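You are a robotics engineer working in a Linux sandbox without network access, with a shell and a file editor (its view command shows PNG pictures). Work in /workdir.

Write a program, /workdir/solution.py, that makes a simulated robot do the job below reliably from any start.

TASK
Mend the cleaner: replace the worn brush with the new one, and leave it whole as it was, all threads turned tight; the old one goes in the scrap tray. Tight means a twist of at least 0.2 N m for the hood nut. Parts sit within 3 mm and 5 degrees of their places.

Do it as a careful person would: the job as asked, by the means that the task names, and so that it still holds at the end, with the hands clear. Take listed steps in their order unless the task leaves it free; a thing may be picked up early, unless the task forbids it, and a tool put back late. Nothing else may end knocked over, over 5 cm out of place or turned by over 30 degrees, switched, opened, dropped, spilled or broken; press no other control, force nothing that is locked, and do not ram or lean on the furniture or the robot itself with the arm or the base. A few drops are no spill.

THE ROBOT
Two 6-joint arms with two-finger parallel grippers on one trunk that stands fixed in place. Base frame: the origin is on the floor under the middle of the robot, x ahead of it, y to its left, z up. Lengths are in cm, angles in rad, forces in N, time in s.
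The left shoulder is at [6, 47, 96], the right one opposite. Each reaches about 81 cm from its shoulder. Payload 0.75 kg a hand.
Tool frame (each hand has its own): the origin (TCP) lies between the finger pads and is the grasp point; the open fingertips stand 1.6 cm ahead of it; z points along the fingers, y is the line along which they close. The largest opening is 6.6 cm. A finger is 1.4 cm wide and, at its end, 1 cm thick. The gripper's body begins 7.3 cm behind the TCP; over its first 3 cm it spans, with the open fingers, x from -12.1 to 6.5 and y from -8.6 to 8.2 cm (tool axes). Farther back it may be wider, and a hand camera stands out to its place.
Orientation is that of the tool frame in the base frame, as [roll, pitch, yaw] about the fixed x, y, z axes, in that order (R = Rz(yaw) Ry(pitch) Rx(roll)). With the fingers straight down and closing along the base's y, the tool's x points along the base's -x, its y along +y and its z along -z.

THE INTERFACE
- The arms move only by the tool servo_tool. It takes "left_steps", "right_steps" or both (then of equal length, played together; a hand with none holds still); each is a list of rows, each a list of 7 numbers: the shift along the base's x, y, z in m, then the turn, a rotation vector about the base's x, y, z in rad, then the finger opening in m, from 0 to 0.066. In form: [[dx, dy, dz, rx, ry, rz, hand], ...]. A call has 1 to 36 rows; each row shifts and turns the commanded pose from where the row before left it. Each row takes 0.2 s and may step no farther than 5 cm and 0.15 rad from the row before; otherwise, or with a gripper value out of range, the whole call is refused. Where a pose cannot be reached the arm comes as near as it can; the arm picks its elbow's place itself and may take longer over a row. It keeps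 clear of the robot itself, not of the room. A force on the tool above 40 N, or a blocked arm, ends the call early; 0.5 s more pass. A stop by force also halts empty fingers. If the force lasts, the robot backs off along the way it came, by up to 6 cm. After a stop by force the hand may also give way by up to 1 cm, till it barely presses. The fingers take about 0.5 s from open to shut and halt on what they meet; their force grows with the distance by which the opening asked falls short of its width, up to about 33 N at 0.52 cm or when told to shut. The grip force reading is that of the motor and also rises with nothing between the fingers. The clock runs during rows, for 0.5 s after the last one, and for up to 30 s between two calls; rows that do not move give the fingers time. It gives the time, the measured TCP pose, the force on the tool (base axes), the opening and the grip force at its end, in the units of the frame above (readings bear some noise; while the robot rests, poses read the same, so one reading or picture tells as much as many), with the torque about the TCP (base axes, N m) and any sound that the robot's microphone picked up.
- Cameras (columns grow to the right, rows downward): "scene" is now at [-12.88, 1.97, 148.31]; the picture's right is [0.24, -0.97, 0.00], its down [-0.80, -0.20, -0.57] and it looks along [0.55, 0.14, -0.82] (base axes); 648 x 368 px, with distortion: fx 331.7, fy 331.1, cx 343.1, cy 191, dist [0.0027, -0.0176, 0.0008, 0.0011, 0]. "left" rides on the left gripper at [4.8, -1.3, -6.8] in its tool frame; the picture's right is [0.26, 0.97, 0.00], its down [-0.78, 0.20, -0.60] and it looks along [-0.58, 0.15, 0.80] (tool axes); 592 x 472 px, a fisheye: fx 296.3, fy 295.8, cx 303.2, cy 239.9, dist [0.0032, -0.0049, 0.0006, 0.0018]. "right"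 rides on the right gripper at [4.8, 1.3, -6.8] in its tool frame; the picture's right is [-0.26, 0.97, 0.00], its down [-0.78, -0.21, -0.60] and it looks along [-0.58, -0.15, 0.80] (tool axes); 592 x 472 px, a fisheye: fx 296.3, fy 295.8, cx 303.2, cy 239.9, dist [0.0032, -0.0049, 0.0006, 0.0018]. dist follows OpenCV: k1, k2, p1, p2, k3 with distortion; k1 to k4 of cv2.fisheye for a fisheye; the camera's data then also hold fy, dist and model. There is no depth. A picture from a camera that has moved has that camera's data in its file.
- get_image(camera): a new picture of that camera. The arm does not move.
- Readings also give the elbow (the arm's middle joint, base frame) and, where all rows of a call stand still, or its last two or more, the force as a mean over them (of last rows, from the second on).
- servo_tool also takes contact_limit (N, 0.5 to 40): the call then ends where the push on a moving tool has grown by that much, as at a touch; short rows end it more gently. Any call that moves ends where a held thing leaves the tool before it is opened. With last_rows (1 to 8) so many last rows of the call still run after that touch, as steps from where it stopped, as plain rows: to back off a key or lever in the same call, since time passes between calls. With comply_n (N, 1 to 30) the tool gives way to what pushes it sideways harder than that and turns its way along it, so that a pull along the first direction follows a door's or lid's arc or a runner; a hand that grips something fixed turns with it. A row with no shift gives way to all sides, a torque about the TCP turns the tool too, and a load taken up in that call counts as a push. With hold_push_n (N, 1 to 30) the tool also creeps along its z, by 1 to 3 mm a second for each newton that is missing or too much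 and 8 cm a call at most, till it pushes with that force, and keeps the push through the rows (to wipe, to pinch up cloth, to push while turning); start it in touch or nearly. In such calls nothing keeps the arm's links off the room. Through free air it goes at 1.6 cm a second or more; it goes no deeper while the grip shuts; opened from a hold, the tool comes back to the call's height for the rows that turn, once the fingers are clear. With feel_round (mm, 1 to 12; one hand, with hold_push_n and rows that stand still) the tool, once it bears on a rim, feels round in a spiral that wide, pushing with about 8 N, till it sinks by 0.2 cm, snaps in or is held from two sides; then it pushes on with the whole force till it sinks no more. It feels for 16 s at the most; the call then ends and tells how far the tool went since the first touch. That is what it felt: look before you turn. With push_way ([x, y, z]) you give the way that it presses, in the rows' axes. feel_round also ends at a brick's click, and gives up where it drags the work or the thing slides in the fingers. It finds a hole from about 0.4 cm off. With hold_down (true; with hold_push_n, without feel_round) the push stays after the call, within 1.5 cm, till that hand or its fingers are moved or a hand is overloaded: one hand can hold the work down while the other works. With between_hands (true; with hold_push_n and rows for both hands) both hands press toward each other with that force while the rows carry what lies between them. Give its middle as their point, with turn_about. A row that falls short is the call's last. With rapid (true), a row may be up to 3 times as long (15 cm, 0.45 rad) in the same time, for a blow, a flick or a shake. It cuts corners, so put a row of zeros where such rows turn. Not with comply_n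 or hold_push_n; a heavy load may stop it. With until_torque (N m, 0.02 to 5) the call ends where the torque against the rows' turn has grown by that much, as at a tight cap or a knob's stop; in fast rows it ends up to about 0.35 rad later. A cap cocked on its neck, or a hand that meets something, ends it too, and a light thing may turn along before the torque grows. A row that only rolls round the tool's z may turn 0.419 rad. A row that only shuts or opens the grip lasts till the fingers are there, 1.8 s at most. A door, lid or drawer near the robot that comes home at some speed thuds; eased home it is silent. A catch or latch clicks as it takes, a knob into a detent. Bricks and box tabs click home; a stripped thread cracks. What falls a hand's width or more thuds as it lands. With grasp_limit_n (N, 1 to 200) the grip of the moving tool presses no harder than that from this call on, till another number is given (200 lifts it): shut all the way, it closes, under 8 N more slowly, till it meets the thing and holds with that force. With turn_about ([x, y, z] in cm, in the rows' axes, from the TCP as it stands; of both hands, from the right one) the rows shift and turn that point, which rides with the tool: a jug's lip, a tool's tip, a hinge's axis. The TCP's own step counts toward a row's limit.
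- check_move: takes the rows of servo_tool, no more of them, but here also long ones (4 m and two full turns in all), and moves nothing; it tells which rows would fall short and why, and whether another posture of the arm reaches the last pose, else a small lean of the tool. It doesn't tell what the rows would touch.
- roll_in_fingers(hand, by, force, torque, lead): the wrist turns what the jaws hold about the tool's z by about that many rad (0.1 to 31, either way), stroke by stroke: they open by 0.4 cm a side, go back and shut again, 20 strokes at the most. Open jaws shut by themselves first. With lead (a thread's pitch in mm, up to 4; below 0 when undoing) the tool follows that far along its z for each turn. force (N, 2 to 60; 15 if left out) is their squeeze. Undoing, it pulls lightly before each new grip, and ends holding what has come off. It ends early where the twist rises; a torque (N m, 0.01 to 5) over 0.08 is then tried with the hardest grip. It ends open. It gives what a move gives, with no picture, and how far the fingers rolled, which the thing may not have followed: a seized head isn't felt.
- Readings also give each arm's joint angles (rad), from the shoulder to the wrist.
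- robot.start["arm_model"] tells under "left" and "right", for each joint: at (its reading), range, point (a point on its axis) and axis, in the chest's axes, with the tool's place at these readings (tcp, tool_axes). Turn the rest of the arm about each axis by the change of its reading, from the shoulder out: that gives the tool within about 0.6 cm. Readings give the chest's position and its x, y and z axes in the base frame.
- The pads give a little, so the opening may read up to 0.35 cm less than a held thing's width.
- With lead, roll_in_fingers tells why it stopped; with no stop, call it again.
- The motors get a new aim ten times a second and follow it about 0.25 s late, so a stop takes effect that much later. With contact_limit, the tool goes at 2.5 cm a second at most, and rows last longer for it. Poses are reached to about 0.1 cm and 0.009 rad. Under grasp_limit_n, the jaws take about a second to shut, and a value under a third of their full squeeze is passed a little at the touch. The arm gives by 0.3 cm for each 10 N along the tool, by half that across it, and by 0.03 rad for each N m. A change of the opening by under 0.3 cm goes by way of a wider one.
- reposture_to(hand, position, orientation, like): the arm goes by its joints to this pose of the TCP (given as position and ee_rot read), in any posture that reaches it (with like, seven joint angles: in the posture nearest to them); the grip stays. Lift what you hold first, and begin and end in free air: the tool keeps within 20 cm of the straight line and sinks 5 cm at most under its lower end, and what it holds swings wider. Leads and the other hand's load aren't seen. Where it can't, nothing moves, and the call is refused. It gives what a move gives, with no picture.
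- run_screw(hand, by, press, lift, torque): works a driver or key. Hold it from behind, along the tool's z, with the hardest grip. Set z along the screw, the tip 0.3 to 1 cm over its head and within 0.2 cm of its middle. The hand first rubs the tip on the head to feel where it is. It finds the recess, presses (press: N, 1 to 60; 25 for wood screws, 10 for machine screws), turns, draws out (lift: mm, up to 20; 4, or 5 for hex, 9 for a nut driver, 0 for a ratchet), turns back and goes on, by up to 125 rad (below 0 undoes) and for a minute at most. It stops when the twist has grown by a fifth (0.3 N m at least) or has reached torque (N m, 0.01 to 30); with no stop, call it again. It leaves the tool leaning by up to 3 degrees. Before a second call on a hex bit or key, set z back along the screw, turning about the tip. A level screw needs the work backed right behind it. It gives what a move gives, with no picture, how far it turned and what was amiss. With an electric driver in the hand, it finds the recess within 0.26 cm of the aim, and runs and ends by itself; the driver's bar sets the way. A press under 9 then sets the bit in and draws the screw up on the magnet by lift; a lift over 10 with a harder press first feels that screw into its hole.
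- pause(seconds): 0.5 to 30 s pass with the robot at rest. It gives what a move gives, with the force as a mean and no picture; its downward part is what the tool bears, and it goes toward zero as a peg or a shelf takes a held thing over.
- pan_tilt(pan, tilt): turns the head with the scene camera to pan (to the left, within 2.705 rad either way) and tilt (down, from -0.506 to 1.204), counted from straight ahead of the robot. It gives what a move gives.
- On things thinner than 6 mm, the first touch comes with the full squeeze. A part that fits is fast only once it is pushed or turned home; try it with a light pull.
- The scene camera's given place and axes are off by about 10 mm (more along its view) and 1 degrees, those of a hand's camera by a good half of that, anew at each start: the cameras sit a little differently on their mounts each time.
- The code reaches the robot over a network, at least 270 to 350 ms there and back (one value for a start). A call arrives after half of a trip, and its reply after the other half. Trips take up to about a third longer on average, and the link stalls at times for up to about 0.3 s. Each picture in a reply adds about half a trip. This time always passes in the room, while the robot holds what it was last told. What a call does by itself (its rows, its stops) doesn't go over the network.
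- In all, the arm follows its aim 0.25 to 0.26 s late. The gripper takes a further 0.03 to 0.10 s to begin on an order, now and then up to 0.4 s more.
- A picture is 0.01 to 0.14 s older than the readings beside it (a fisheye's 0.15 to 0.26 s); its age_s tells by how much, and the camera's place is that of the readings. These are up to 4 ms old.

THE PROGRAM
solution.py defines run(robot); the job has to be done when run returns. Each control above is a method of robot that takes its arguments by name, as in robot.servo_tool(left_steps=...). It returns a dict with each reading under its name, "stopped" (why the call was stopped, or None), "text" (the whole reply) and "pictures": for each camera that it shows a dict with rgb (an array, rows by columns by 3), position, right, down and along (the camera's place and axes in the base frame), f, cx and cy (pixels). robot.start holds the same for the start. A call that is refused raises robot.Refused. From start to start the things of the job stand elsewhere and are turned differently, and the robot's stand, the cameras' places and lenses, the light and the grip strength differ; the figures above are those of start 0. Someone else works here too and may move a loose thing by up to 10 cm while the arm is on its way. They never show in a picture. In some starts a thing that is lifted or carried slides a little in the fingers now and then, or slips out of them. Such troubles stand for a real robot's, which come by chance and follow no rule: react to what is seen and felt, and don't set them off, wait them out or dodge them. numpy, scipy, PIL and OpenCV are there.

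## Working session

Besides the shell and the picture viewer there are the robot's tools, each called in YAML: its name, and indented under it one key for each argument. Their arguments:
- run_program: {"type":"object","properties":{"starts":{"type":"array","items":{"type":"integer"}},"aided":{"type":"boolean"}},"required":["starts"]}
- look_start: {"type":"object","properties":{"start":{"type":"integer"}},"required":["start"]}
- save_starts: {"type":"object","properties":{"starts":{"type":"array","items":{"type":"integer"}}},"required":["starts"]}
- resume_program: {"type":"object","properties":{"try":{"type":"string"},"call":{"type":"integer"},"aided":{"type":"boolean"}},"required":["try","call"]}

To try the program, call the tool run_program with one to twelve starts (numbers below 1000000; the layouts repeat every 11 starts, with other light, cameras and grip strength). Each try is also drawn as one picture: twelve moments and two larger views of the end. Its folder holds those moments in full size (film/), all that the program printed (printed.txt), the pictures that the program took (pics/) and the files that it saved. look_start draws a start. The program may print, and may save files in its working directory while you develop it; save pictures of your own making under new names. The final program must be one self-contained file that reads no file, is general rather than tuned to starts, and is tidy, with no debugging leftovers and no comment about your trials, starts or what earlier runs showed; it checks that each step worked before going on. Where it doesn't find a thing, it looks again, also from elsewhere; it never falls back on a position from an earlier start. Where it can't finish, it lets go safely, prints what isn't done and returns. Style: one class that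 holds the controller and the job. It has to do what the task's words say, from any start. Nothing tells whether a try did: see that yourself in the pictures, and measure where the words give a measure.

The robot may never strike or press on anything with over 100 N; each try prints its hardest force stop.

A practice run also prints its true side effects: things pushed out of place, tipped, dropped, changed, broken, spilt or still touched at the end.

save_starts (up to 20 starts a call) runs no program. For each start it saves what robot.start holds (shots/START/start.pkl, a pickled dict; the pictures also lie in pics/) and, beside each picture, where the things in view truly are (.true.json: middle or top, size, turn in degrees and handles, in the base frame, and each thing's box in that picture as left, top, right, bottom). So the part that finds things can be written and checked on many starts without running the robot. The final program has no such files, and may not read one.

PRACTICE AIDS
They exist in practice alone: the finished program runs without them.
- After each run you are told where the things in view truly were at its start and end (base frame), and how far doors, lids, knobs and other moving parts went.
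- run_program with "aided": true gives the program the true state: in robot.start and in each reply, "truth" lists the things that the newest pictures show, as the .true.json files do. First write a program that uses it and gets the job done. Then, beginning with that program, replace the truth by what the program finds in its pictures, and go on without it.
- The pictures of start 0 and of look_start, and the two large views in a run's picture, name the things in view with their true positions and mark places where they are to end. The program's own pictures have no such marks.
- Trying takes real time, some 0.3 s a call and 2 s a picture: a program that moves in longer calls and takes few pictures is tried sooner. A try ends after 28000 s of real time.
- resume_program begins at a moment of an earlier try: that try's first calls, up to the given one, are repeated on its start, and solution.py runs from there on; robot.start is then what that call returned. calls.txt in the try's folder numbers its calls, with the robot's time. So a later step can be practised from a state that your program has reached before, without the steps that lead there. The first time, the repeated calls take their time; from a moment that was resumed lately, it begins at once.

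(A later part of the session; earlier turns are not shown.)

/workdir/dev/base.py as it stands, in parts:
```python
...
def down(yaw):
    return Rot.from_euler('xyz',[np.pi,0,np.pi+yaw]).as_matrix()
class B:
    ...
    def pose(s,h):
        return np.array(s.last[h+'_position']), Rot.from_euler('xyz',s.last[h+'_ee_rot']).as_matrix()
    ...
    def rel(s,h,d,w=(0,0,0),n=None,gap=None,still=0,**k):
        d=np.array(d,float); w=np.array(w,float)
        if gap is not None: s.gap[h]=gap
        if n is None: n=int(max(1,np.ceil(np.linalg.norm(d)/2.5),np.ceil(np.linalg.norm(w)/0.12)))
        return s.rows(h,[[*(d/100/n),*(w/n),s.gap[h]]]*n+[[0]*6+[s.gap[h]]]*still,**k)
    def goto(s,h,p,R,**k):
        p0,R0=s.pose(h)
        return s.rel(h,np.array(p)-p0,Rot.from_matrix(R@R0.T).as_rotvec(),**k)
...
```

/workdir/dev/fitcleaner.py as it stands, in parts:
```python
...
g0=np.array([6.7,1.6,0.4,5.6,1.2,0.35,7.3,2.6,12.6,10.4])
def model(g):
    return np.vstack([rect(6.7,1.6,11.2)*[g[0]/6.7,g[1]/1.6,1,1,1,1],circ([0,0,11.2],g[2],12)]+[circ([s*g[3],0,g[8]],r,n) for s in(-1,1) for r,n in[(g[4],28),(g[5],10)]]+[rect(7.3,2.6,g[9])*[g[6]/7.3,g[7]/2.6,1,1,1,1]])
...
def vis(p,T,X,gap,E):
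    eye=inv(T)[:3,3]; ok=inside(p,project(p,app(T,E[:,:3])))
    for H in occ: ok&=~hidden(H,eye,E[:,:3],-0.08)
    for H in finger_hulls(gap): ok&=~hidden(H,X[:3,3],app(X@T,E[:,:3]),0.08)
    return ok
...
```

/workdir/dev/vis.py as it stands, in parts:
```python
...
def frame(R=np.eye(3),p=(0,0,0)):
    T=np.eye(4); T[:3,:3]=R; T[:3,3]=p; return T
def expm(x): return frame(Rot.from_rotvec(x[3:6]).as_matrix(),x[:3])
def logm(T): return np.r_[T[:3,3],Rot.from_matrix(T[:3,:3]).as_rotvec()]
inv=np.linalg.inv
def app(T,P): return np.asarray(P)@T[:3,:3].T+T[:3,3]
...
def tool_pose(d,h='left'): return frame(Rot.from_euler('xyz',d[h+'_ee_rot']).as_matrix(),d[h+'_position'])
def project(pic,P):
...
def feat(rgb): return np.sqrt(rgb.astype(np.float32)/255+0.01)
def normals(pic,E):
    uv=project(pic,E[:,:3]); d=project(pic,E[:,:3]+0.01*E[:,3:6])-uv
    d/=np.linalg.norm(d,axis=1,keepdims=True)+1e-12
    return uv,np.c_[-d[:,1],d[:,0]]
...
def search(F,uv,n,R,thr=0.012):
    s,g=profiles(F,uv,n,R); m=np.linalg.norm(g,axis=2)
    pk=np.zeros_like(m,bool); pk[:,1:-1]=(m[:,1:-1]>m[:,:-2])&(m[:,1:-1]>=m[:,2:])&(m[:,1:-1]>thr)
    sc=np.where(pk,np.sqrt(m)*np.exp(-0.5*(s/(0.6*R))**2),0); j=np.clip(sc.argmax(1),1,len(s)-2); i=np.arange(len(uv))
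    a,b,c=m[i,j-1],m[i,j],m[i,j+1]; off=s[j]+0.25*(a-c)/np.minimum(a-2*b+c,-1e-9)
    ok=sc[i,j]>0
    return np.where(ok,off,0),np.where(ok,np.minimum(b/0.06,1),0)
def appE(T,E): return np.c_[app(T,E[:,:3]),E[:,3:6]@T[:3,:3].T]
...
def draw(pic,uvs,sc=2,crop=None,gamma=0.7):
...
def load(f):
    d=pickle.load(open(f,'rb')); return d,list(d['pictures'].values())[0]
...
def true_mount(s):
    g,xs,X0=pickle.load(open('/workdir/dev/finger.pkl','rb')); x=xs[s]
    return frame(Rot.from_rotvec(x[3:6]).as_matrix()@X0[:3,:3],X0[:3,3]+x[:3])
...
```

```bash
cd /workdir/dev; cat > ba.py <<'EOF'
from fitcleaner import *
from scipy.sparse import lil_matrix
out=pickle.load(open('cl.pkl','rb'))
V=[]
for s in out:
    for k,(f,T,Tr,Tt) in enumerate(out[s]):
        if k<9 or k in(9,19): p=load(f)[1]; V.append([s,p,feat(p['rgb']),T,true_mount(s),Tr])
g=g0.copy(); M=frame(p=(0,0,11))
for R in [6,4,3,2,2]:
    obs=[]
    for v in V:
        s,p,F,T,X,Tr=v
        E0=model(g); m=vis(p,T,X,6.6,E0); uv,n=normals(p,appE(T,E0[m])); off,w=search(F,uv,n,R); obs.append((m,uv+n*off[:,None],n,w))
    for it in range(3):
        H=np.zeros((len(g)+6*len(V),)*2); b=np.zeros(len(H)); allr=[]
        for i,(v,(m,q,n,w)) in enumerate(zip(V,obs)):
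            f=lambda x:((project(v[1],app(v[3]@M@expm(x[-6:])@inv(M),model(g+x[:-6])[m,:3]))-q)*n).sum(1)
            N=len(g)+6; r=f(np.zeros(N)); J=np.array([(f(np.eye(N)[k]*1e-4)-r)/1e-4 for k in range(N)]).T
            ww=w**2/(1+(r/.5)**2); idx=np.r_[:len(g),len(g)+6*i+np.arange(6)]
            H[np.ix_(idx,idx)]+=J.T@(J*ww[:,None]); b[idx]+=J.T@(ww*r); allr.append(r[w>0])
        H[0,0]+=1e9; H+=np.eye(len(H))*1e-3
        dx=-np.linalg.solve(H,b); g+=dx[:len(g)]
        for i,v in enumerate(V): v[3]=v[3]@M@expm(dx[len(g)+6*i:][:6])@inv(M)
    print(R,g,np.median(np.abs(np.concatenate(allr))))
import json
for v in V:
    s=v[0]; tr=[t for t in json.load(open(f'../shots/{s}/pics/000_scene.true.json'))['things'] if t['name']=='splash guard'][0]
    W=frame(Rot.from_euler('z',45,degrees=True).as_matrix(),[*tr['centre'][:2],74]); Tt=W@inv(v[3])@inv(v[4]); Tr=v[5]
    if s in(0,7): print(s,'dp',(Tt[:3,3]-Tr[:3,3]).round(2),'dw',np.degrees(logm(Tt@inv(Tr))[3:]).round(2))
ims=[]
for i,c in[(0,(170,0,450,280)),(3,(130,0,480,280))]:
    v=V[i]; E0=model(g); m=vis(v[1],v[3],v[4],6.6,E0); ims.append(draw(v[1],[project(v[1],app(v[3],E0[m,:3]))],sc=3,crop=c))
cv2.imwrite('../pics/a.png',np.hstack(ims))
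EOF
time python3 ba.py
```

```text
6 [ 6.7    1.602  0.487  5.605  1.249  0.339  7.283  2.585 12.598 10.425] 0.24409613363517008
4 [ 6.7    1.603  0.492  5.612  1.263  0.337  7.274  2.577 12.581 10.451] 0.23016843385910105
3 [ 6.7    1.604  0.493  5.616  1.269  0.338  7.268  2.573 12.572 10.466] 0.22236228262604452
2 [ 6.7    1.603  0.493  5.617  1.273  0.339  7.266  2.57  12.568 10.471] 0.20965769933989759
2 [ 6.7    1.603  0.493  5.615  1.274  0.339  7.264  2.569 12.565 10.472] 0.20410687021680507
0 dp [ 0.05 -0.38  0.14] dw [ 0.46  0.03 -0.65]
0 dp [ 0.38 -0.54  0.19] dw [ 0.5   0.47 -0.78]
0 dp [ 0.07 -0.36  0.07] dw [ 0.3   0.03 -0.72]
0 dp [-0.    0.07  0.22] dw [ 0.01 -0.21 -0.54]
0 dp [0.35 0.28 0.26] dw [-0.15  0.14 -0.59]
0 dp [0.73 0.17 0.11] dw [-0.08  0.67 -0.57]
0 dp [0.19 0.37 0.19] dw [-0.39  0.19 -0.7 ]
0 dp [-0.15  0.08  0.22] dw [-0.1  -0.12 -0.48]
0 dp [ 0.03 -0.38  0.17] dw [ 0.42  0.19 -0.58]
0 dp [ 0.04 -0.38  0.1 ] dw [ 0.48  0.1  -0.67]
0 dp [-0.13 -0.39  0.1 ] dw [ 0.52  0.   -0.54]
7 dp [-0.5  -0.12  0.07] dw [0.57 0.55 1.39]
7 dp [-0.05 -0.2   0.03] dw [0.2  1.07 1.49]
7 dp [-0.49 -0.24  0.05] dw [0.6  0.65 1.52]
7 dp [-0.58  0.39  0.11] dw [0.02 0.59 1.46]
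7 dp [-0.19  0.59  0.  ] dw [-0.56  0.84  1.25]
7 dp [ 0.17  0.34 -0.05] dw [-0.47  1.31  1.29]
7 dp [-0.11  0.46 -0.01] dw [-0.46  0.66  1.33]
7 dp [-0.42  0.34  0.06] dw [-0.15  0.44  1.57]
7 dp [-0.4  -0.23  0.03] dw [0.36 0.33 1.5 ]
7 dp [-0.29 -0.17 -0.04] dw [0.28 0.05 1.52]
7 dp [-0.58 -0.19 -0.24] dw [ 0.19 -1.01  1.73]
real	0m19.902s
user	0m12.755s
sys	0m6.895s
```

View /workdir/pics/a.png

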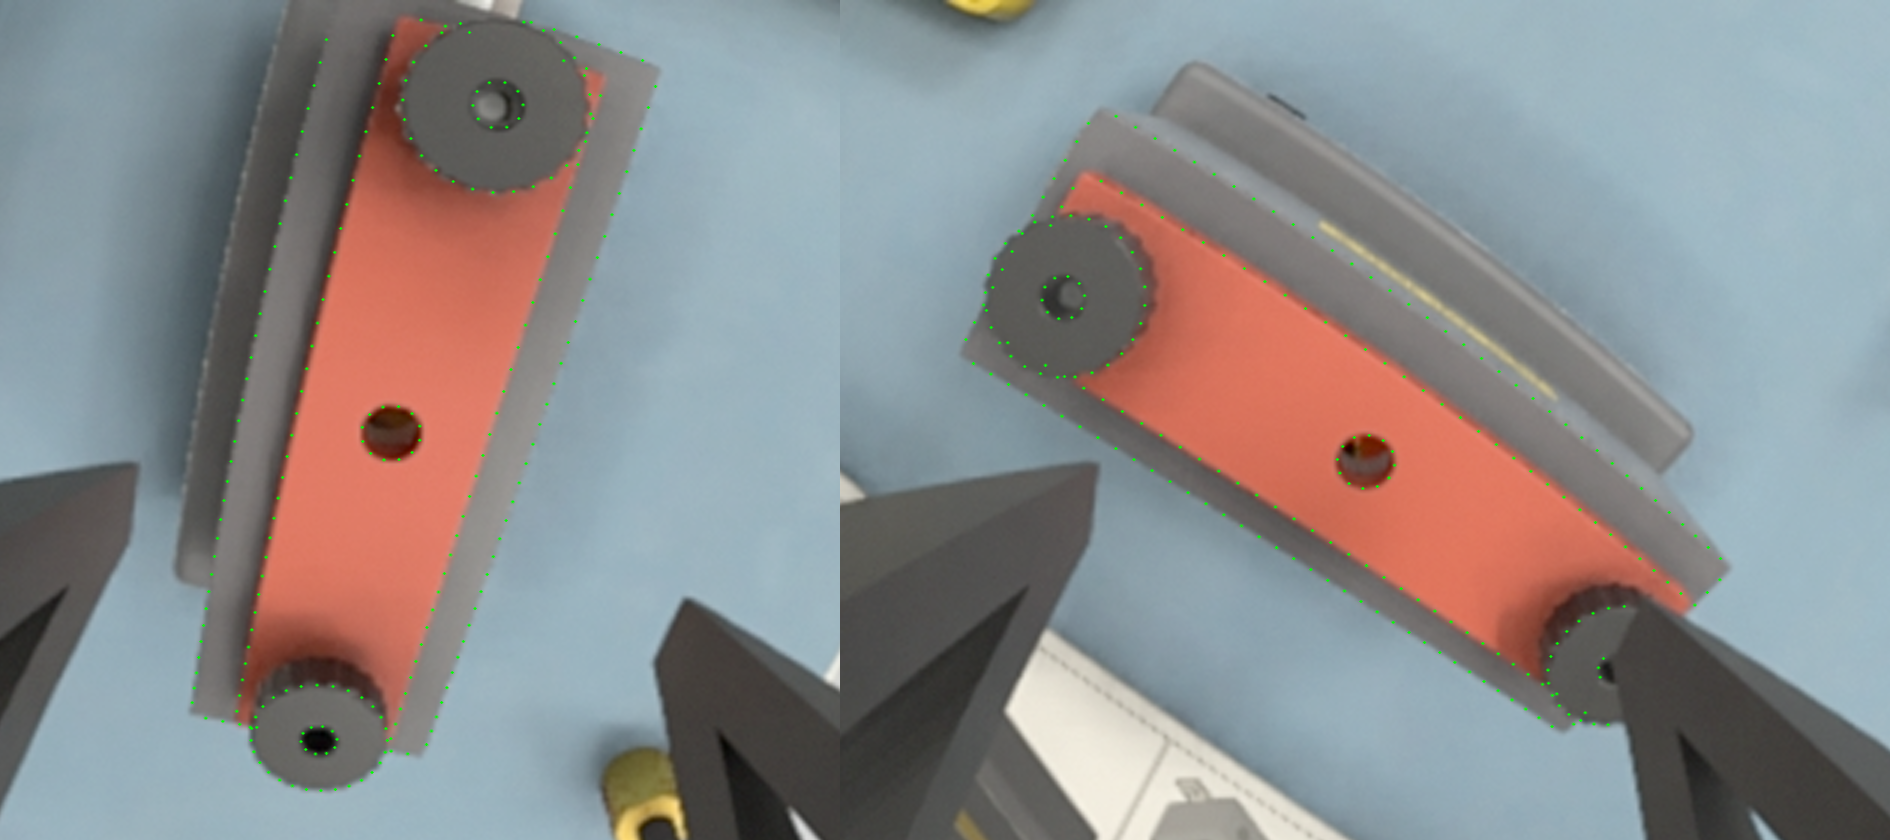

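```bash
cd /workdir/dev; cat >> ba.py <<'EOF'
for S in out:
    L=[]
    for v in V:
        if v[0]!=S: continue
        tr=[t for t in json.load(open(f'../shots/{S}/pics/000_scene.true.json'))['things'] if t['name']=='splash guard'][0]
        W=frame(Rot.from_euler('z',45,degrees=True).as_matrix(),[*tr['centre'][:2],74]); L.append((W@inv(v[3])@inv(v[4]),v[5]))
    c=frame(p=L[0][1][:3,3])
    def f(x): return np.concatenate([logm(inv(Tt)@c@expm(x[:6])@inv(c)@Tr@expm([x[6],x[7],0,x[8],x[9],0]))*[1,1,1,20,20,20] for Tt,Tr in L[:9]])
    r=least_squares(f,np.zeros(10),loss='soft_l1',f_scale=.1); print(S,'world',r.x[:3],np.degrees(r.x[3:6]),'tool',r.x[6:8],np.degrees(r.x[8:]),'rms',r.fun.reshape(-1,6).std(0))
EOF
python3 ba.py | tail -6
```

```text
0 world [ 0.314 -0.085  0.173] [ 0.103  0.271 -0.623] tool [ 0.417 -0.014] [-0.056 -0.396] rms [0.05  0.066 0.053 0.027 0.029 0.031]
1 world [ 0.148  0.629 -0.03 ] [ 0.338  2.056 -1.402] tool [ 0.369 -0.118] [-0.166 -0.437] rms [0.08  0.111 0.085 0.063 0.045 0.037]
2 world [ 0.04   0.367 -0.043] [ 0.954  1.14  -0.342] tool [ 0.49  -0.073] [-0.118 -0.402] rms [0.079 0.065 0.086 0.064 0.068 0.035]
3 world [-0.042  0.775  0.115] [0.187 4.097 1.579] tool [ 0.378 -0.031] [-0.129 -0.285] rms [0.043 0.079 0.053 0.053 0.075 0.045]
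7 world [-0.147  0.141  0.028] [-0.005  0.866  1.422] tool [0.41  0.031] [-0.102 -0.5  ] rms [0.068 0.066 0.041 0.046 0.049 0.041]
8 world [-0.152  0.307  0.058] [1.131 0.985 1.564] tool [ 0.469 -0.07 ] [-0.178 -0.363] rms [0.087 0.092 0.041 0.06  0.046 0.054]
```

```bash
cd /workdir
cat > solution.py <<'EOF'
import sys, os
sys.path.insert(0,'/workdir/dev')
from base import *
def run(robot):
    b=B(robot); log=[]
    b.goto('right',[25,-25,108],down(0))
    p,R=b.pose('left'); cmd=p.copy()
    def rec(tag):
        l={k:v for k,v in b.last.items() if k not in('pictures','truth')}; log.append((tag,cmd.copy(),l))
    rec('start')
    for i in range(3): b.rel('left',[0,0,0],n=10); rec('still10')
    tgt=np.array([52,18.7,92.]); b.rel('left',tgt-cmd,Rot.from_matrix(down(np.pi/4)@R.T).as_rotvec()); cmd=tgt.copy(); rec('goto')
    for i in range(4): b.rel('left',[0,0,0],n=3); rec('still3')
    for i in range(2): b.rel('left',[0,0,0],n=20); rec('still20')
    b.last=robot.pause(seconds=5); rec('pause')
    rad=np.array([46,-28.3,0]); rad/=np.linalg.norm(rad); tan=np.array([-rad[1],rad[0],0]); up=np.array([0,0,1.])
    for name,d in [('up',up),('rad',-rad),('tan',tan)]:
        for s in [2,-2]:
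            b.rel('left',d*s); cmd=cmd+d*s; rec(name+str(s))
            for i in range(2): b.rel('left',[0,0,0],n=3); rec('still3')
            for i in range(2): b.rel('left',[0,0,0],n=15); rec('still15')
    for name,d in [('up',up),('rad',-rad),('tan',tan)]:
        for s in [.2]*8+[-.2]*8:
            b.rel('left',d*s); cmd=cmd+d*s; rec(name+str(s))
    pickle.dump((robot.start['arm_model'],log),open('log.pkl','wb'))
EOF
cat > dev/showlog.py <<'EOF'
import pickle,sys,numpy as np
np.set_printoptions(precision=2, suppress=True, linewidth=200)
am,log=pickle.load(open(sys.argv[1],'rb'))
rad=np.array([46,-28.3,0]); rad/=np.linalg.norm(rad); A=np.array([rad,[-rad[1],rad[0],0],[0,0,1]])
for tag,cmd,l in log:
    q=np.array(l['left_joint angles'])
    print('%-8s'%tag,l['t'],'err',A@(np.array(l['left_position'])-cmd),'F',(A@l['left_force']).round(0),'q',' '.join('%.3f'%a for a in q[[0,1,3,5]]))
EOF
```

```text
(no output)
```

run_program:
  starts: [0]

```text
start 0: the program ran to its end; ended at 151 s after 90 calls; force stops 0; side effects: none; picture: runs/006_start0/film.png
truly, at the start (base frame, cm): new brush middle [52.4, 38.8, 76.3], turned 24.0 degrees; brush hood middle [52.0, 18.7, 81.3], turned -135.0 degrees; splash guard middle [52.0, 18.7, 84.8], turned -135.0 degrees; hood nut middle [55.9, 22.7, 85.9], turned -135.0 degrees; hood nut middle [48.0, 14.8, 85.9], turned -135.0 degrees; scrap top [34.3, 11.0, 74.4], turned -135.0 degrees; scrap tray middle [34.3, 11.0, 75.2], turned -135.0 degrees; leaflet middle [69.9, 2.6, 87.3], turned -142.0 degrees
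truly, at the end (base frame, cm): new brush middle [52.4, 38.8, 76.3], turned 24.0 degrees; brush hood middle [52.0, 18.7, 81.3], turned -135.0 degrees; splash guard middle [52.0, 18.7, 84.8], turned -135.0 degrees; hood nut middle [55.9, 22.7, 85.9], turned -135.0 degrees; hood nut middle [48.0, 14.8, 85.9], turned -135.0 degrees; scrap top [34.3, 11.0, 74.4], turned -135.0 degrees; leaflet middle [69.9, 2.6, 87.3], turned -142.0 degrees; scrap tray middle [34.3, 11.0, 75.2], turned -135.0 degrees; hold-down bar middle [73.2, 40.0, 74.6], turned -46.0 degrees; hold-down bar middle [76.7, 43.5, 74.6], turned -45.0 degrees
```

```bash
cd /workdir; python3 dev/showlog.py $(ls -d runs/*_start0 | tail -1)/log.pkl
```

```text
start    2.9 err [0. 0. 0.] F [ 1. -1. -0.] q 0.675 -0.005 1.429 1.730
still10  6.6 err [-0.14 -0.12  0.26] F [-5.  1. -5.] q 0.675 -0.005 1.417 1.744
still10  9.4 err [-0.08 -0.01  0.44] F [-5.  1. -5.] q 0.675 -0.005 1.414 1.745
still10  12.2 err [-0.08 -0.01  0.47] F [-4. -0. -4.] q 0.675 -0.005 1.414 1.745
goto     15.2 err [-0.41 -0.31  0.17] F [-15.  -0.  -2.] q 0.559 0.702 0.965 1.484
still3   16.5 err [-0.31 -0.19  0.32] F [-15.  -0.  -2.] q 0.559 0.703 0.962 1.484
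still3   17.9 err [-0.3  -0.18  0.32] F [-14.  -1.  -2.] q 0.559 0.703 0.960 1.484
still3   19.3 err [-0.29 -0.18  0.32] F [-13.   0.  -1.] q 0.559 0.705 0.960 1.484
still3   20.7 err [-0.28 -0.17  0.32] F [-12.  -0.  -2.] q 0.559 0.705 0.960 1.485
still20  25.5 err [-0.29 -0.17  0.31] F [-9. -0. -0.] q 0.557 0.705 0.958 1.485
still20  30.2 err [-0.29 -0.16  0.29] F [-7. -1. -0.] q 0.557 0.707 0.956 1.485
pause    36.0 err [-0.28 -0.14  0.27] F [-5.  0. -1.] q 0.557 0.709 0.955 1.487
up2      37.0 err [-0.47 -0.17 -0.33] F [-9.  1. -3.] q 0.557 0.707 0.906 1.545
still3   38.4 err [-0.47 -0.17 -0.29] F [-9.  0. -2.] q 0.557 0.707 0.904 1.546
still3   39.8 err [-0.29 -0.22 -0.24] F [-9. -1. -4.] q 0.557 0.707 0.904 1.546
still15  43.6 err [-0.26 -0.22 -0.19] F [-6. -0. -2.] q 0.557 0.707 0.902 1.548
still15  47.4 err [-0.17 -0.19 -0.12] F [-5. -0. -1.] q 0.557 0.707 0.901 1.548
up-2     48.3 err [-0.24 -0.13  0.44] F [ 4. -1.  3.] q 0.557 0.709 0.944 1.496
still3   49.7 err [-0.26 -0.26  0.38] F [ 4. -0.  4.] q 0.557 0.709 0.948 1.494
still3   51.1 err [-0.27 -0.25  0.35] F [3. 0. 2.] q 0.557 0.709 0.948 1.494
still15  54.9 err [-0.14 -0.14  0.35] F [ 3. -1.  3.] q 0.557 0.709 0.949 1.492
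still15  58.6 err [-0.15 -0.14  0.3 ] F [ 0. -0.  2.] q 0.557 0.709 0.949 1.492
rad2     59.6 err [-0.07 -0.32 -0.75] F [18. -0. -0.] q 0.557 0.651 1.089 1.431
still3   61.0 err [-0.3  -0.22 -0.74] F [18.  0.  0.] q 0.557 0.649 1.094 1.431
still3   62.4 err [-0.3  -0.21 -0.72] F [16. -0. -1.] q 0.557 0.649 1.094 1.429
still15  66.2 err [-0.22 -0.12 -0.76] F [13.  0. -0.] q 0.557 0.646 1.096 1.429
still15  69.9 err [-0.28 -0.07 -0.64] F [12.  0. -2.] q 0.557 0.644 1.096 1.429
rad-2    70.9 err [-0.15 -0.19  0.3 ] F [-15.   0.  -2.] q 0.557 0.705 0.955 1.489
still3   72.3 err [-0.25 -0.14  0.43] F [-16.  -0.  -2.] q 0.557 0.709 0.948 1.492
still3   73.7 err [-0.24 -0.15  0.44] F [-15.   1.  -2.] q 0.557 0.709 0.946 1.492
still15  77.5 err [-0.22 -0.15  0.43] F [-12.   1.  -1.] q 0.557 0.710 0.944 1.494
still15  81.2 err [-0.21 -0.15  0.42] F [-9.  0. -1.] q 0.557 0.710 0.944 1.494
tan2     82.2 err [-0.19 -0.12  0.4 ] F [-13.   1.  -2.] q 0.520 0.710 0.944 1.494
still3   83.6 err [-0.18 -0.11  0.4 ] F [-14.  -0.  -2.] q 0.518 0.710 0.942 1.494
still3   85.0 err [-0.18 -0.11  0.4 ] F [-12.  -1.  -2.] q 0.518 0.710 0.942 1.496
still15  88.8 err [-0.16 -0.12  0.39] F [-10.  -1.  -1.] q 0.520 0.712 0.941 1.496
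still15  92.6 err [-0.15 -0.13  0.38] F [-8.  0. -1.] q 0.520 0.712 0.941 1.496
tan-2    93.6 err [-0.12 -0.15  0.32] F [-3. -0.  2.] q 0.559 0.714 0.941 1.496
still3   94.9 err [-0.13 -0.15  0.31] F [-2.  0.  0.] q 0.559 0.714 0.941 1.496
still3   96.3 err [-0.13 -0.15  0.29] F [-3. -1.  1.] q 0.559 0.714 0.941 1.496
still15  100.1 err [-0.21 -0.19  0.36] F [-3. -0.  1.] q 0.559 0.714 0.941 1.496
still15  103.9 err [-0.22 -0.17  0.33] F [ 1. -0.  1.] q 0.557 0.714 0.941 1.496
up0.2    104.8 err [-0.23 -0.18  0.12] F [-6.  0. -2.] q 0.557 0.714 0.941 1.496
up0.2    105.8 err [-0.19 -0.17 -0.13] F [-9.  0. -4.] q 0.557 0.714 0.941 1.503
up0.2    106.8 err [-0.2  -0.23 -0.08] F [-12.  -0.  -4.] q 0.557 0.714 0.932 1.510
up0.2    107.8 err [-0.23 -0.18 -0.1 ] F [-9. -1. -3.] q 0.557 0.714 0.925 1.517
up0.2    108.8 err [-0.32 -0.2  -0.17] F [-9.  0. -3.] q 0.557 0.714 0.922 1.522
up0.2    109.8 err [-0.36 -0.15 -0.17] F [-9. -1. -4.] q 0.557 0.714 0.918 1.529
up0.2    110.8 err [-0.37 -0.16 -0.42] F [-7.  0. -4.] q 0.557 0.714 0.915 1.534
up0.2    111.8 err [-0.18 -0.24 -0.07] F [-11.   0.  -3.] q 0.557 0.714 0.899 1.545
up-0.2   112.7 err [-0.17 -0.24  0.15] F [ 0. -1.  0.] q 0.557 0.714 0.897 1.546
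up-0.2   113.7 err [-0.06 -0.19  0.18] F [8. 0. 4.] q 0.557 0.714 0.899 1.541
up-0.2   114.7 err [-0.21 -0.18  0.18] F [ 9. -0.  3.] q 0.557 0.714 0.908 1.532
up-0.2   115.7 err [-0.21 -0.22  0.34] F [ 8. -0.  2.] q 0.557 0.714 0.913 1.527
up-0.2   116.7 err [-0.1  -0.2   0.44] F [6. 0. 4.] q 0.557 0.714 0.918 1.520
up-0.2   117.7 err [-0.19 -0.15  0.36] F [ 7. -0.  3.] q 0.557 0.714 0.923 1.513
up-0.2   118.6 err [-0.13 -0.25  0.38] F [ 6. -0.  4.] q 0.557 0.716 0.930 1.506
up-0.2   119.6 err [-0.09 -0.25  0.55] F [ 4. -1.  4.] q 0.557 0.716 0.930 1.503
rad0.2   120.6 err [-0.08 -0.14  0.14] F [12.  0.  2.] q 0.557 0.716 0.948 1.496
rad0.2   121.6 err [-0.29 -0.12 -0.65] F [16. -0.  0.] q 0.557 0.716 0.965 1.489
rad0.2   122.8 err [-0.25 -0.22 -1.02] F [15.  1. -1.] q 0.557 0.709 0.990 1.475
rad0.2   123.7 err [-0.37 -0.07 -0.92] F [20. -0.  1.] q 0.557 0.698 1.009 1.466
rad0.2   124.7 err [-0.2  -0.21 -0.84] F [19. -0.  0.] q 0.557 0.693 1.019 1.463
rad0.2   125.7 err [-0.23 -0.09 -0.88] F [20. -0. -0.] q 0.557 0.682 1.038 1.454
rad0.2   126.7 err [-0.26 -0.05 -0.9 ] F [19. -0.  1.] q 0.557 0.677 1.047 1.450
rad0.2   127.6 err [-0.33 -0.05 -0.85] F [19. -1. -0.] q 0.557 0.665 1.066 1.442
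rad-0.2  128.6 err [-0.54 -0.04 -0.84] F [-1.  1. -4.] q 0.557 0.665 1.068 1.442
rad-0.2  129.6 err [-0.3  -0.22 -0.3 ] F [-7. -0. -3.] q 0.557 0.665 1.049 1.447
rad-0.2  130.6 err [-0.31 -0.22  0.13] F [-12.   1.  -3.] q 0.557 0.665 1.035 1.456
rad-0.2  131.5 err [-0.27 -0.11  0.45] F [-16.   1.  -2.] q 0.557 0.668 1.018 1.463
rad-0.2  132.5 err [-0.29 -0.09  0.49] F [-17.  -0.  -3.] q 0.557 0.677 1.000 1.471
rad-0.2  133.5 err [-0.13 -0.11  0.35] F [-16.  -0.  -3.] q 0.557 0.688 0.986 1.475
rad-0.2  134.5 err [-0.29 -0.25  0.43] F [-15.   1.  -2.] q 0.557 0.698 0.967 1.485
rad-0.2  135.5 err [-0.26 -0.21  0.38] F [-16.   0.  -2.] q 0.555 0.705 0.953 1.491
tan0.2   136.5 err [-0.31 -0.29  0.4 ] F [-14.   0.  -1.] q 0.553 0.705 0.953 1.491
tan0.2   137.5 err [-0.31 -0.17  0.37] F [-5. -0.  1.] q 0.550 0.705 0.951 1.491
tan0.2   138.4 err [-0.31 -0.25  0.43] F [-15.  -0.  -2.] q 0.546 0.705 0.949 1.494
tan0.2   139.4 err [-0.3  -0.03  0.55] F [-11.  -1.  -1.] q 0.541 0.705 0.949 1.494
tan0.2   140.4 err [-0.22 -0.11  0.43] F [-7. -0. -0.] q 0.539 0.707 0.949 1.494
tan0.2   141.4 err [-0.32 -0.32  0.5 ] F [ 2. -0.  3.] q 0.536 0.707 0.949 1.494
tan0.2   142.4 err [-0.25 -0.14  0.43] F [ 0. -1.  1.] q 0.531 0.707 0.949 1.494
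tan0.2   143.3 err [-0.3  -0.32  0.4 ] F [-10.  -1.  -1.] q 0.529 0.707 0.949 1.494
tan-0.2  144.3 err [-0.29 -0.11  0.39] F [-10.   0.  -1.] q 0.529 0.707 0.949 1.494
tan-0.2  145.3 err [-0.31  0.08  0.44] F [-9. -0. -1.] q 0.531 0.707 0.949 1.494
tan-0.2  146.3 err [-0.42  0.2   0.44] F [-10.   0.  -1.] q 0.532 0.707 0.948 1.494
tan-0.2  147.3 err [-0.39  0.01  0.38] F [-9.  0. -1.] q 0.538 0.707 0.948 1.494
tan-0.2  148.2 err [-0.28  0.07  0.39] F [-0. -0.  2.] q 0.543 0.709 0.948 1.494
tan-0.2  149.2 err [-0.17  0.05  0.46] F [-9.  0.  0.] q 0.545 0.709 0.948 1.494
tan-0.2  150.2 err [-0.23  0.2   0.5 ] F [-11.   0.  -0.] q 0.548 0.709 0.948 1.494
tan-0.2  151.2 err [-0.4   0.19  0.38] F [0. 1. 1.] q 0.552 0.709 0.948 1.494
```

```bash
cd /workdir/dev; cat > kin.py <<'EOF'
from vis import *
IDX=[0,1,3,4,5,6]
class Arm:
    def __init__(s,am,chest=96.0):
        s.at=np.array(am['at'])[IDX]; s.pt=np.array(am['point'])[IDX]+[0,0,chest]; s.ax=np.array(am['axis'])[IDX]; s.ax/=np.linalg.norm(s.ax,axis=1,keepdims=True)
        s.T0=frame(Rot.from_matrix(np.array(am['tool_axes']).T).as_matrix(),np.array(am['tcp'])+[0,0,chest])
    def fk(s,q,jac=False):
        T=np.eye(4); A=[];P=[]
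        for a,p,d in zip(s.ax,s.pt,q-s.at):
            A.append(T[:3,:3]@a); P.append(app(T,p)); R=Rot.from_rotvec(a*d).as_matrix(); T=T@frame(R,p-R@p)
        T=T@s.T0
        if not jac: return T
        A=np.array(A); return T,np.vstack([np.cross(A,T[:3,3]-np.array(P)).T,A.T])
    def ik(s,G,q):
        q=q.copy()
        for _ in range(50):
            T,J=s.fk(q,True); e=np.r_[G[:3,3]-T[:3,3],Rot.from_matrix(G[:3,:3]@T[:3,:3].T).as_rotvec()]
            q+=np.clip(np.linalg.solve(J,e),-.2,.2)
            if np.abs(e).max()<1e-6: break
        return q
EOF
cat > t2.py <<'EOF'
from kin import *
from scipy.optimize import least_squares
am,log=pickle.load(open('../runs/006_start0/log.pkl','rb')); A=Arm(am['left'])
Q=np.array([np.array(l['left_joint angles'])[IDX] for _,_,l in log])
d=np.array([logm(inv(A.fk(q))@tool_pose(l)) for q,(_,_,l) in zip(Q,log)]); print('fk vs read mean',d[4:].mean(0),'std',d[4:].std(0), 'start',d[0])
tau=np.array([(A.fk(q,True)[1]*np.array([.01]*3+[1]*3)[:,None]).T@np.r_[l['left_force'],l['left_moment']] for q,(_,_,l) in zip(Q,log)])
Rd=Rot.from_euler('xyz',[np.pi,0,np.pi+np.pi/4]).as_matrix()
def delta(x): return np.array([A.ik(frame(Rot.from_rotvec(x[3:6]).as_matrix()@Rd,c+x[:3]),q)-q for q,(_,c,l) in list(zip(Q,log))[4:]])
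def f(x): return ((delta(x)+tau[4:]/x[6:12])).ravel()*1000
r=least_squares(f,np.r_[-.2,0,0,0,0,0,200,500,300,50,50,50],x_scale=[1]*6+[100]*6); print(r.x, r.fun.reshape(-1,6).std(0))
D=delta(r.x)
for (t,_,l),a,b in list(zip(log[4:],D,tau[4:]))[::3]: print('%-8s'%t,(a*1000).round(1),b.round(2))
EOF
python3 t2.py
```

```text
fk vs read mean [-0.026  0.02  -0.01  -0.    -0.    -0.   ] std [0.066 0.066 0.062 0.001 0.001 0.001] start [-0.058  0.071  0.036  0.001 -0.001  0.   ]
[-2.654e-01 -4.278e-02  1.257e-01  1.092e-02  6.796e-03 -4.107e-03  5.899e+02  3.556e+09  4.506e+02  1.792e+08  4.218e+09 -6.691e+08] [ 1.497 10.202  5.742  0.122  5.169  2.263]
goto     [ -2.3  12.5 -19.8   0.1   9.6   0.6] [ 0.32  1.33  3.62  0.16  2.6  -0.02]
still3   [ -2.3   9.5 -14.8   0.1   9.6   0.6] [-0.13  0.73  2.88 -0.03  2.22 -0.03]
still20  [ -0.3   7.5 -10.8   0.1   8.6   0.6] [0.29 0.41 1.68 0.12 1.32 0.  ]
still3   [ -0.3   1.8 -15.2   0.1   9.8   0.3] [ 0.03  1.06  2.27  0.01  1.49 -0.01]
still15  [ -0.3   1.8 -12.2   0.1   7.8   0.3] [0.07 0.63 1.2  0.05 0.75 0.01]
still3   [-0.3  5.5 -2.8  0.1 -0.4  0.6] [-0.13 -1.22 -1.24 -0.02 -0.41 -0.01]
rad2     [ -0.1 -24.6  13.3   0.   -6.3   1.2] [ 0.24 -0.61 -4.38  0.09 -3.47 -0.02]
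still15  [ -0.1 -19.6   6.3   0.   -4.3   1.2] [-0.1  -0.26 -3.05 -0.07 -2.46 -0.05]
still3   [-0.3  5.5 -2.8  0.1  1.6  0.6] [ 0.08  1.5   3.89  0.05  2.8  -0.01]
still15  [-0.3  4.5  1.2  0.1 -0.4 -1.4] [-0.04  0.51  2.09 -0.06  1.65 -0.03]
still3   [ 1.7  5.8  0.9 -0.4 -1.5 -6.4] [0.29 1.   2.87 0.1  2.1  0.02]
tan-2    [-2.3  0.5  4.2  0.1 -2.4  0.6] [ 0.32 -0.75  0.22  0.04  0.62 -0.04]
still15  [-2.3  0.5  4.2  0.1 -2.4  0.6] [ 0.05 -0.19  0.52  0.04  0.63  0.  ]
up0.2    [-0.3 -1.1 -6.3  0.1  2.7  0.6] [-0.08  2.4   3.08 -0.05  1.53 -0.04]
up0.2    [-0.3 -3.1 -3.7  0.1  2.2  0.5] [-0.1   1.65  2.62 -0.07  1.52  0.  ]
up0.2    [-0.3 -4.6  1.9  0.1 -2.   0.4] [ 0.01  1.78  2.95  0.01  1.8  -0.02]
up-0.2   [-0.3 -3.1 10.3  0.1 -7.8  0.5] [ 0.06 -1.48 -2.41  0.04 -1.4   0.02]
up-0.2   [-0.3 -1.1 11.7  0.1 -7.3  0.6] [ 0.05 -1.3  -2.04  0.02 -1.11 -0.  ]
rad0.2   [ -0.3 -11.   14.3   0.1 -10.    0.7] [-0.02 -1.04 -2.82 -0.02 -1.98 -0.03]
rad0.2   [ -0.2 -20.4   2.5   0.1  -1.8   0.8] [ 0.03 -1.12 -4.83 -0.03 -3.76 -0.04]
rad0.2   [ -0.2 -25.5  11.1   0.   -6.2   1. ] [ 0.08 -1.05 -4.49  0.02 -3.37 -0.01]
rad-0.2  [-0.2 -4.9 -6.2  0.   3.5  0.9] [0.21 1.72 2.34 0.07 1.06 0.01]
rad-0.2  [-0.3  9.6 -4.5  0.1  0.3  0.8] [ 0.2   1.78  4.42  0.05  3.01 -0.02]
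rad-0.2  [ 1.7  9.5 -7.8  0.1  2.6  0.6] [ 0.03  1.6   3.97  0.03  2.81 -0.02]
tan0.2   [-0.4  9.5 -3.8 -0.1 -0.4 -3.5] [0.03 1.37 3.61 0.03 2.59 0.  ]
tan0.2   [-1.5  7.8 -4.4 -0.2 -0.2 -3.6] [ 0.09 -1.25 -0.97  0.03 -0.08 -0.  ]
tan-0.2  [ 1.8  8.  -4.7 -0.2 -0.1 -0.3] [-0.37  0.73  2.37 -0.15  1.85  0.01]
tan-0.2  [ 3.9  7.6 -2.9 -0.1 -0.4  3.8] [-0.32  0.86  2.18 -0.1   1.57  0.  ]
tan-0.2  [ 5.   5.5 -2.7  0.  -0.4  3.9] [-0.1   0.34  2.36 -0.05  2.02 -0.04]
```

```bash
cd /workdir/dev; cat > t2.py <<'EOF'
from kin import *
from scipy.optimize import least_squares
am,log=pickle.load(open('../runs/006_start0/log.pkl','rb')); A=Arm(am['left'])
Q=np.array([np.array(l['left_joint angles'])[IDX] for _,_,l in log])
def tq(q,l):
    T,J=A.fk(q,True); a=J[3:].T; w=T[:3,3]-19.97*T[:3,2]
    Jw=J[:3].T+np.cross(a,w-T[:3,3])
    return np.r_[Jw[:3]@l['left_force']/100,a[3:]@l['left_moment']]
tau=np.array([tq(q,l) for q,(_,_,l) in zip(Q,log)])
Rd=Rot.from_euler('xyz',[np.pi,0,np.pi+np.pi/4]).as_matrix()
def delta(x): return np.array([A.ik(frame(Rot.from_rotvec(x[3:6]).as_matrix()@Rd,c+x[:3]),q)-q for q,(_,c,l) in list(zip(Q,log))[4:]])
def f(x): return ((delta(x)*1000+tau[4:]*x[6:12])).ravel()
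r=least_squares(f,np.r_[-.2,0,0,0,0,0,5,5,5,20,20,20]); print(r.x, r.fun.reshape(-1,6).std(0))
D=delta(r.x)
for (t,_,l),a,b in list(zip(log[4:],D,tau[4:]))[::3]: print('%-8s'%t,(a*1000).round(1),b.round(2))
EOF
python3 t2.py
```

```text
[-0.286 -0.028  0.03   0.012  0.009 -0.004  1.723  7.04   6.612  0.166 14.977 49.367] [1.497 3.501 5.933 0.149 3.524 1.95 ]
goto     [ -2.4  14.2 -19.6   0.1  10.4   1.1] [ 0.31 -1.27  1.02  0.04 -0.29 -0.02]
still3   [ -2.4  11.2 -14.6   0.1  10.4   1.1] [-0.15 -1.49  0.65  0.02 -0.29 -0.03]
still20  [ -0.4   9.2 -10.6   0.1   9.4   1.1] [ 0.3  -0.91  0.35  0.01 -0.14  0.  ]
still3   [ -0.4   3.2 -14.7   0.1  10.4   0.8] [ 0.03 -0.44  0.77 -0.   -0.33 -0.01]
still15  [ -0.4   3.2 -11.7   0.1   8.4   0.8] [ 0.09 -0.12  0.44  0.02 -0.16  0.01]
still3   [-0.4  7.2 -2.6  0.1  0.4  1.1] [-0.14 -0.82 -0.83  0.03  0.24 -0.01]
rad2     [ -0.2 -22.9  13.5   0.   -5.7   1.6] [ 0.2   2.86 -0.91  0.02  0.22 -0.02]
still15  [ -0.2 -17.9   6.5   0.   -3.7   1.6] [-0.16  2.19 -0.6  -0.01  0.21 -0.05]
still3   [-0.4  7.2 -2.6  0.1  2.4  1.1] [ 0.09 -1.3   1.09  0.02 -0.31 -0.01]
still15  [-0.4  6.2  1.4  0.1  0.4 -0.9] [-0.06 -1.14  0.44 -0.03 -0.2  -0.03]
still3   [ 1.7  7.4  1.1 -0.4 -0.8 -5.9] [ 0.33 -1.1   0.77 -0.02 -0.29  0.02]
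tan-2    [-2.4  2.2  4.4  0.1 -1.6  1.1] [ 0.28 -1.37 -0.4  -0.06  0.   -0.04]
still15  [-2.4  2.2  4.4  0.1 -1.6  1.1] [ 0.06 -0.81 -0.1   0.02  0.03 -0.  ]
up0.2    [-0.4  0.5 -6.   0.1  3.4  1. ] [-0.11  0.86  1.55 -0.01 -0.31 -0.04]
up0.2    [-0.4 -1.5 -3.4  0.1  2.8  0.9] [-0.09  0.13  1.11 -0.04 -0.31  0.  ]
up0.2    [-0.4 -3.   2.4  0.1 -1.4  0.8] [ 0.   -0.02  1.15  0.01 -0.31 -0.02]
up-0.2   [-0.4 -1.5 10.6  0.1 -7.2  0.9] [ 0.07 -0.07 -1.    0.01  0.32  0.02]
up-0.2   [-0.4  0.5 12.   0.1 -6.6  1. ] [ 0.05 -0.19 -0.92  0.    0.33 -0.  ]
rad0.2   [-0.3 -9.3 14.5  0.1 -9.3  1.1] [-0.06  0.95 -0.84  0.    0.35 -0.03]
rad0.2   [ -0.3 -18.7   2.7   0.1  -1.1   1.3] [-0.04  2.64 -1.07 -0.01  0.3  -0.04]
rad0.2   [ -0.2 -23.8  11.3   0.1  -5.5   1.5] [ 0.05  2.32 -1.12  0.    0.33 -0.01]
rad-0.2  [-0.2 -3.2 -6.   0.1  4.2  1.4] [ 0.22  0.66  1.28 -0.01 -0.31  0.01]
rad-0.2  [-0.3 11.3 -4.3  0.1  1.   1.2] [ 0.2  -1.23  1.4  -0.03 -0.35 -0.02]
rad-0.2  [ 1.6 11.2 -7.6  0.1  3.4  1.1] [ 0.02 -1.21  1.16  0.02 -0.31 -0.02]
tan0.2   [-0.5 11.2 -3.6 -0.1  0.3 -3. ] [ 0.05 -1.22  1.02  0.01 -0.32  0.  ]
tan0.2   [-1.6  9.5 -4.2 -0.2  0.5 -3.1] [ 0.09 -1.17 -0.89 -0.    0.33 -0.  ]
tan-0.2  [ 1.7  9.7 -4.5 -0.3  0.7  0.2] [-0.35 -1.12  0.52 -0.02 -0.1   0.01]
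tan-0.2  [ 3.8  9.3 -2.7 -0.1  0.4  4.3] [-0.31 -0.71  0.61  0.01 -0.14  0.  ]
tan-0.2  [ 4.9  7.1 -2.5  0.   0.3  4.4] [-0.13 -1.67  0.34  0.   -0.17 -0.04]
```

```bash
cd /workdir
cat > solution.py <<'EOF'
import sys, os
sys.path.insert(0,'/workdir/dev')
from base import *
from kin import *
def run(robot):
    b=B(robot); log=[]
    b.goto('right',[25,-25,108],down(0))
    A=Arm(robot.start['arm_model']['left'])
    cmd=tool_pose(b.last)
    def to(G,n=1,still=2):
        nonlocal cmd
        b.rel('left',G[:3,3]-cmd[:3,3],Rot.from_matrix(G[:3,:3]@cmd[:3,:3].T).as_rotvec(),n=n,still=still); cmd=G
    for pos in ([44,28,95],):
        G=frame(down(np.pi/4),pos); to(G,n=10); q0=A.ik(G,A.at)
        for j,amp in enumerate([.004,.012,.008,.005,.007,.005]):
            for k in [1,2,3,4,3,2,1,0,-1,-2,-3,-4,-3,-2,-1,0]:
                q=q0.copy(); q[j]+=k*amp; to(A.fk(q))
                log.append((j,q,{k:v for k,v in b.last.items() if k not in('pictures','truth')}))
    pickle.dump((robot.start['arm_model'],log),open('log.pkl','wb'))
EOF
```

```text
(no output)
```

run_program:
  starts: [0,3,7]
  aided: true

```text
start 0: the program ran to its end; ended at 143 s after 98 calls; force stops 0; side effects: none; picture: runs/007_start0/film.png
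truly, at the start (base frame, cm): new brush middle [52.4, 38.8, 76.3], turned 24.0 degrees; brush hood middle [52.0, 18.7, 81.3], turned -135.0 degrees; splash guard middle [52.0, 18.7, 84.8], turned -135.0 degrees; hood nut middle [55.9, 22.7, 85.9], turned -135.0 degrees; hood nut middle [48.0, 14.8, 85.9], turned -135.0 degrees; scrap top [34.3, 11.0, 74.4], turned -135.0 degrees; scrap tray middle [34.3, 11.0, 75.2], turned -135.0 degrees; leaflet middle [69.9, 2.6, 87.3], turned -142.0 degrees
truly, at the end (base frame, cm): new brush middle [52.4, 38.8, 76.3], turned 24.0 degrees; brush hood middle [52.0, 18.7, 81.3], turned -135.0 degrees; splash guard middle [52.0, 18.7, 84.8], turned -135.0 degrees; hood nut middle [55.9, 22.7, 85.9], turned -135.0 degrees; hood nut middle [48.0, 14.8, 85.9], turned -135.0 degrees; scrap top [34.3, 11.0, 74.4], turned -135.0 degrees; scrap tray middle [34.3, 11.0, 75.2], turned -135.0 degrees; leaflet middle [69.9, 2.6, 87.3], turned -142.0 degrees; hold-down bar middle [73.2, 40.0, 74.6], turned -46.0 degrees; hold-down bar middle [76.7, 43.5, 74.6], turned -45.0 degrees

start 3: the program ran to its end; ended at 151 s after 98 calls; force stops 0; side effects: none; picture: runs/007_start3/film.png
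truly, at the start (base frame, cm): new brush middle [48.3, 27.8, 76.3], turned -99.0 degrees; brush hood middle [52.0, 18.8, 81.3], turned -135.0 degrees; splash guard middle [52.0, 18.8, 84.8], turned -135.0 degrees; hood nut middle [55.9, 22.7, 85.9], turned -135.0 degrees; hood nut middle [48.0, 14.8, 85.9], turned -135.0 degrees; scrap top [41.5, 9.4, 74.8], turned 154.0 degrees; scrap tray middle [41.5, 9.3, 75.6], turned 154.0 degrees; leaflet middle [71.0, -2.0, 87.3], turned -118.0 degrees
truly, at the end (base frame, cm): new brush middle [48.3, 27.8, 76.3], turned -99.0 degrees; brush hood middle [52.0, 18.8, 81.3], turned -135.0 degrees; splash guard middle [52.0, 18.8, 84.8], turned -135.0 degrees; hood nut middle [55.9, 22.7, 85.9], turned -135.0 degrees; hood nut middle [48.0, 14.8, 85.9], turned -135.0 degrees; scrap top [41.5, 9.4, 74.8], turned 154.0 degrees; scrap tray middle [41.5, 9.3, 75.6], turned 154.0 degrees; hold-down bar middle [73.2, 40.0, 74.6], turned -46.0 degrees; hold-down bar middle [76.7, 43.5, 74.6], turned -45.0 degrees; leaflet middle [71.0, -2.0, 87.3], turned -118.0 degrees

start 7: the program ran to its end; ended at 150 s after 98 calls; force stops 0; side effects: none; picture: runs/007_start7/film.png
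truly, at the start (base frame, cm): new brush middle [50.6, 28.8, 76.3], turned 52.0 degrees; brush hood middle [55.5, 15.2, 81.3], turned -135.0 degrees; splash guard middle [55.5, 15.2, 84.8], turned -135.0 degrees; hood nut middle [59.5, 19.2, 85.9], turned -135.0 degrees; hood nut middle [51.5, 11.2, 85.9], turned -135.0 degrees; scrap top [42.2, 9.4, 74.6], turned -134.0 degrees; scrap tray middle [42.2, 9.4, 75.5], turned -134.0 degrees
truly, at the end (base frame, cm): new brush middle [50.6, 28.8, 76.3], turned 52.0 degrees; brush hood middle [55.5, 15.2, 81.3], turned -135.0 degrees; splash guard middle [55.5, 15.2, 84.8], turned -135.0 degrees; hood nut middle [59.5, 19.2, 85.9], turned -135.0 degrees; hood nut middle [51.5, 11.2, 85.9], turned -135.0 degrees; scrap top [42.2, 9.4, 74.6], turned -134.0 degrees; scrap tray middle [42.2, 9.4, 75.5], turned -134.0 degrees; hold-down bar middle [76.7, 36.4, 74.6], turned -46.0 degrees; hold-down bar middle [80.3, 40.0, 74.6], turned -45.0 degrees
```

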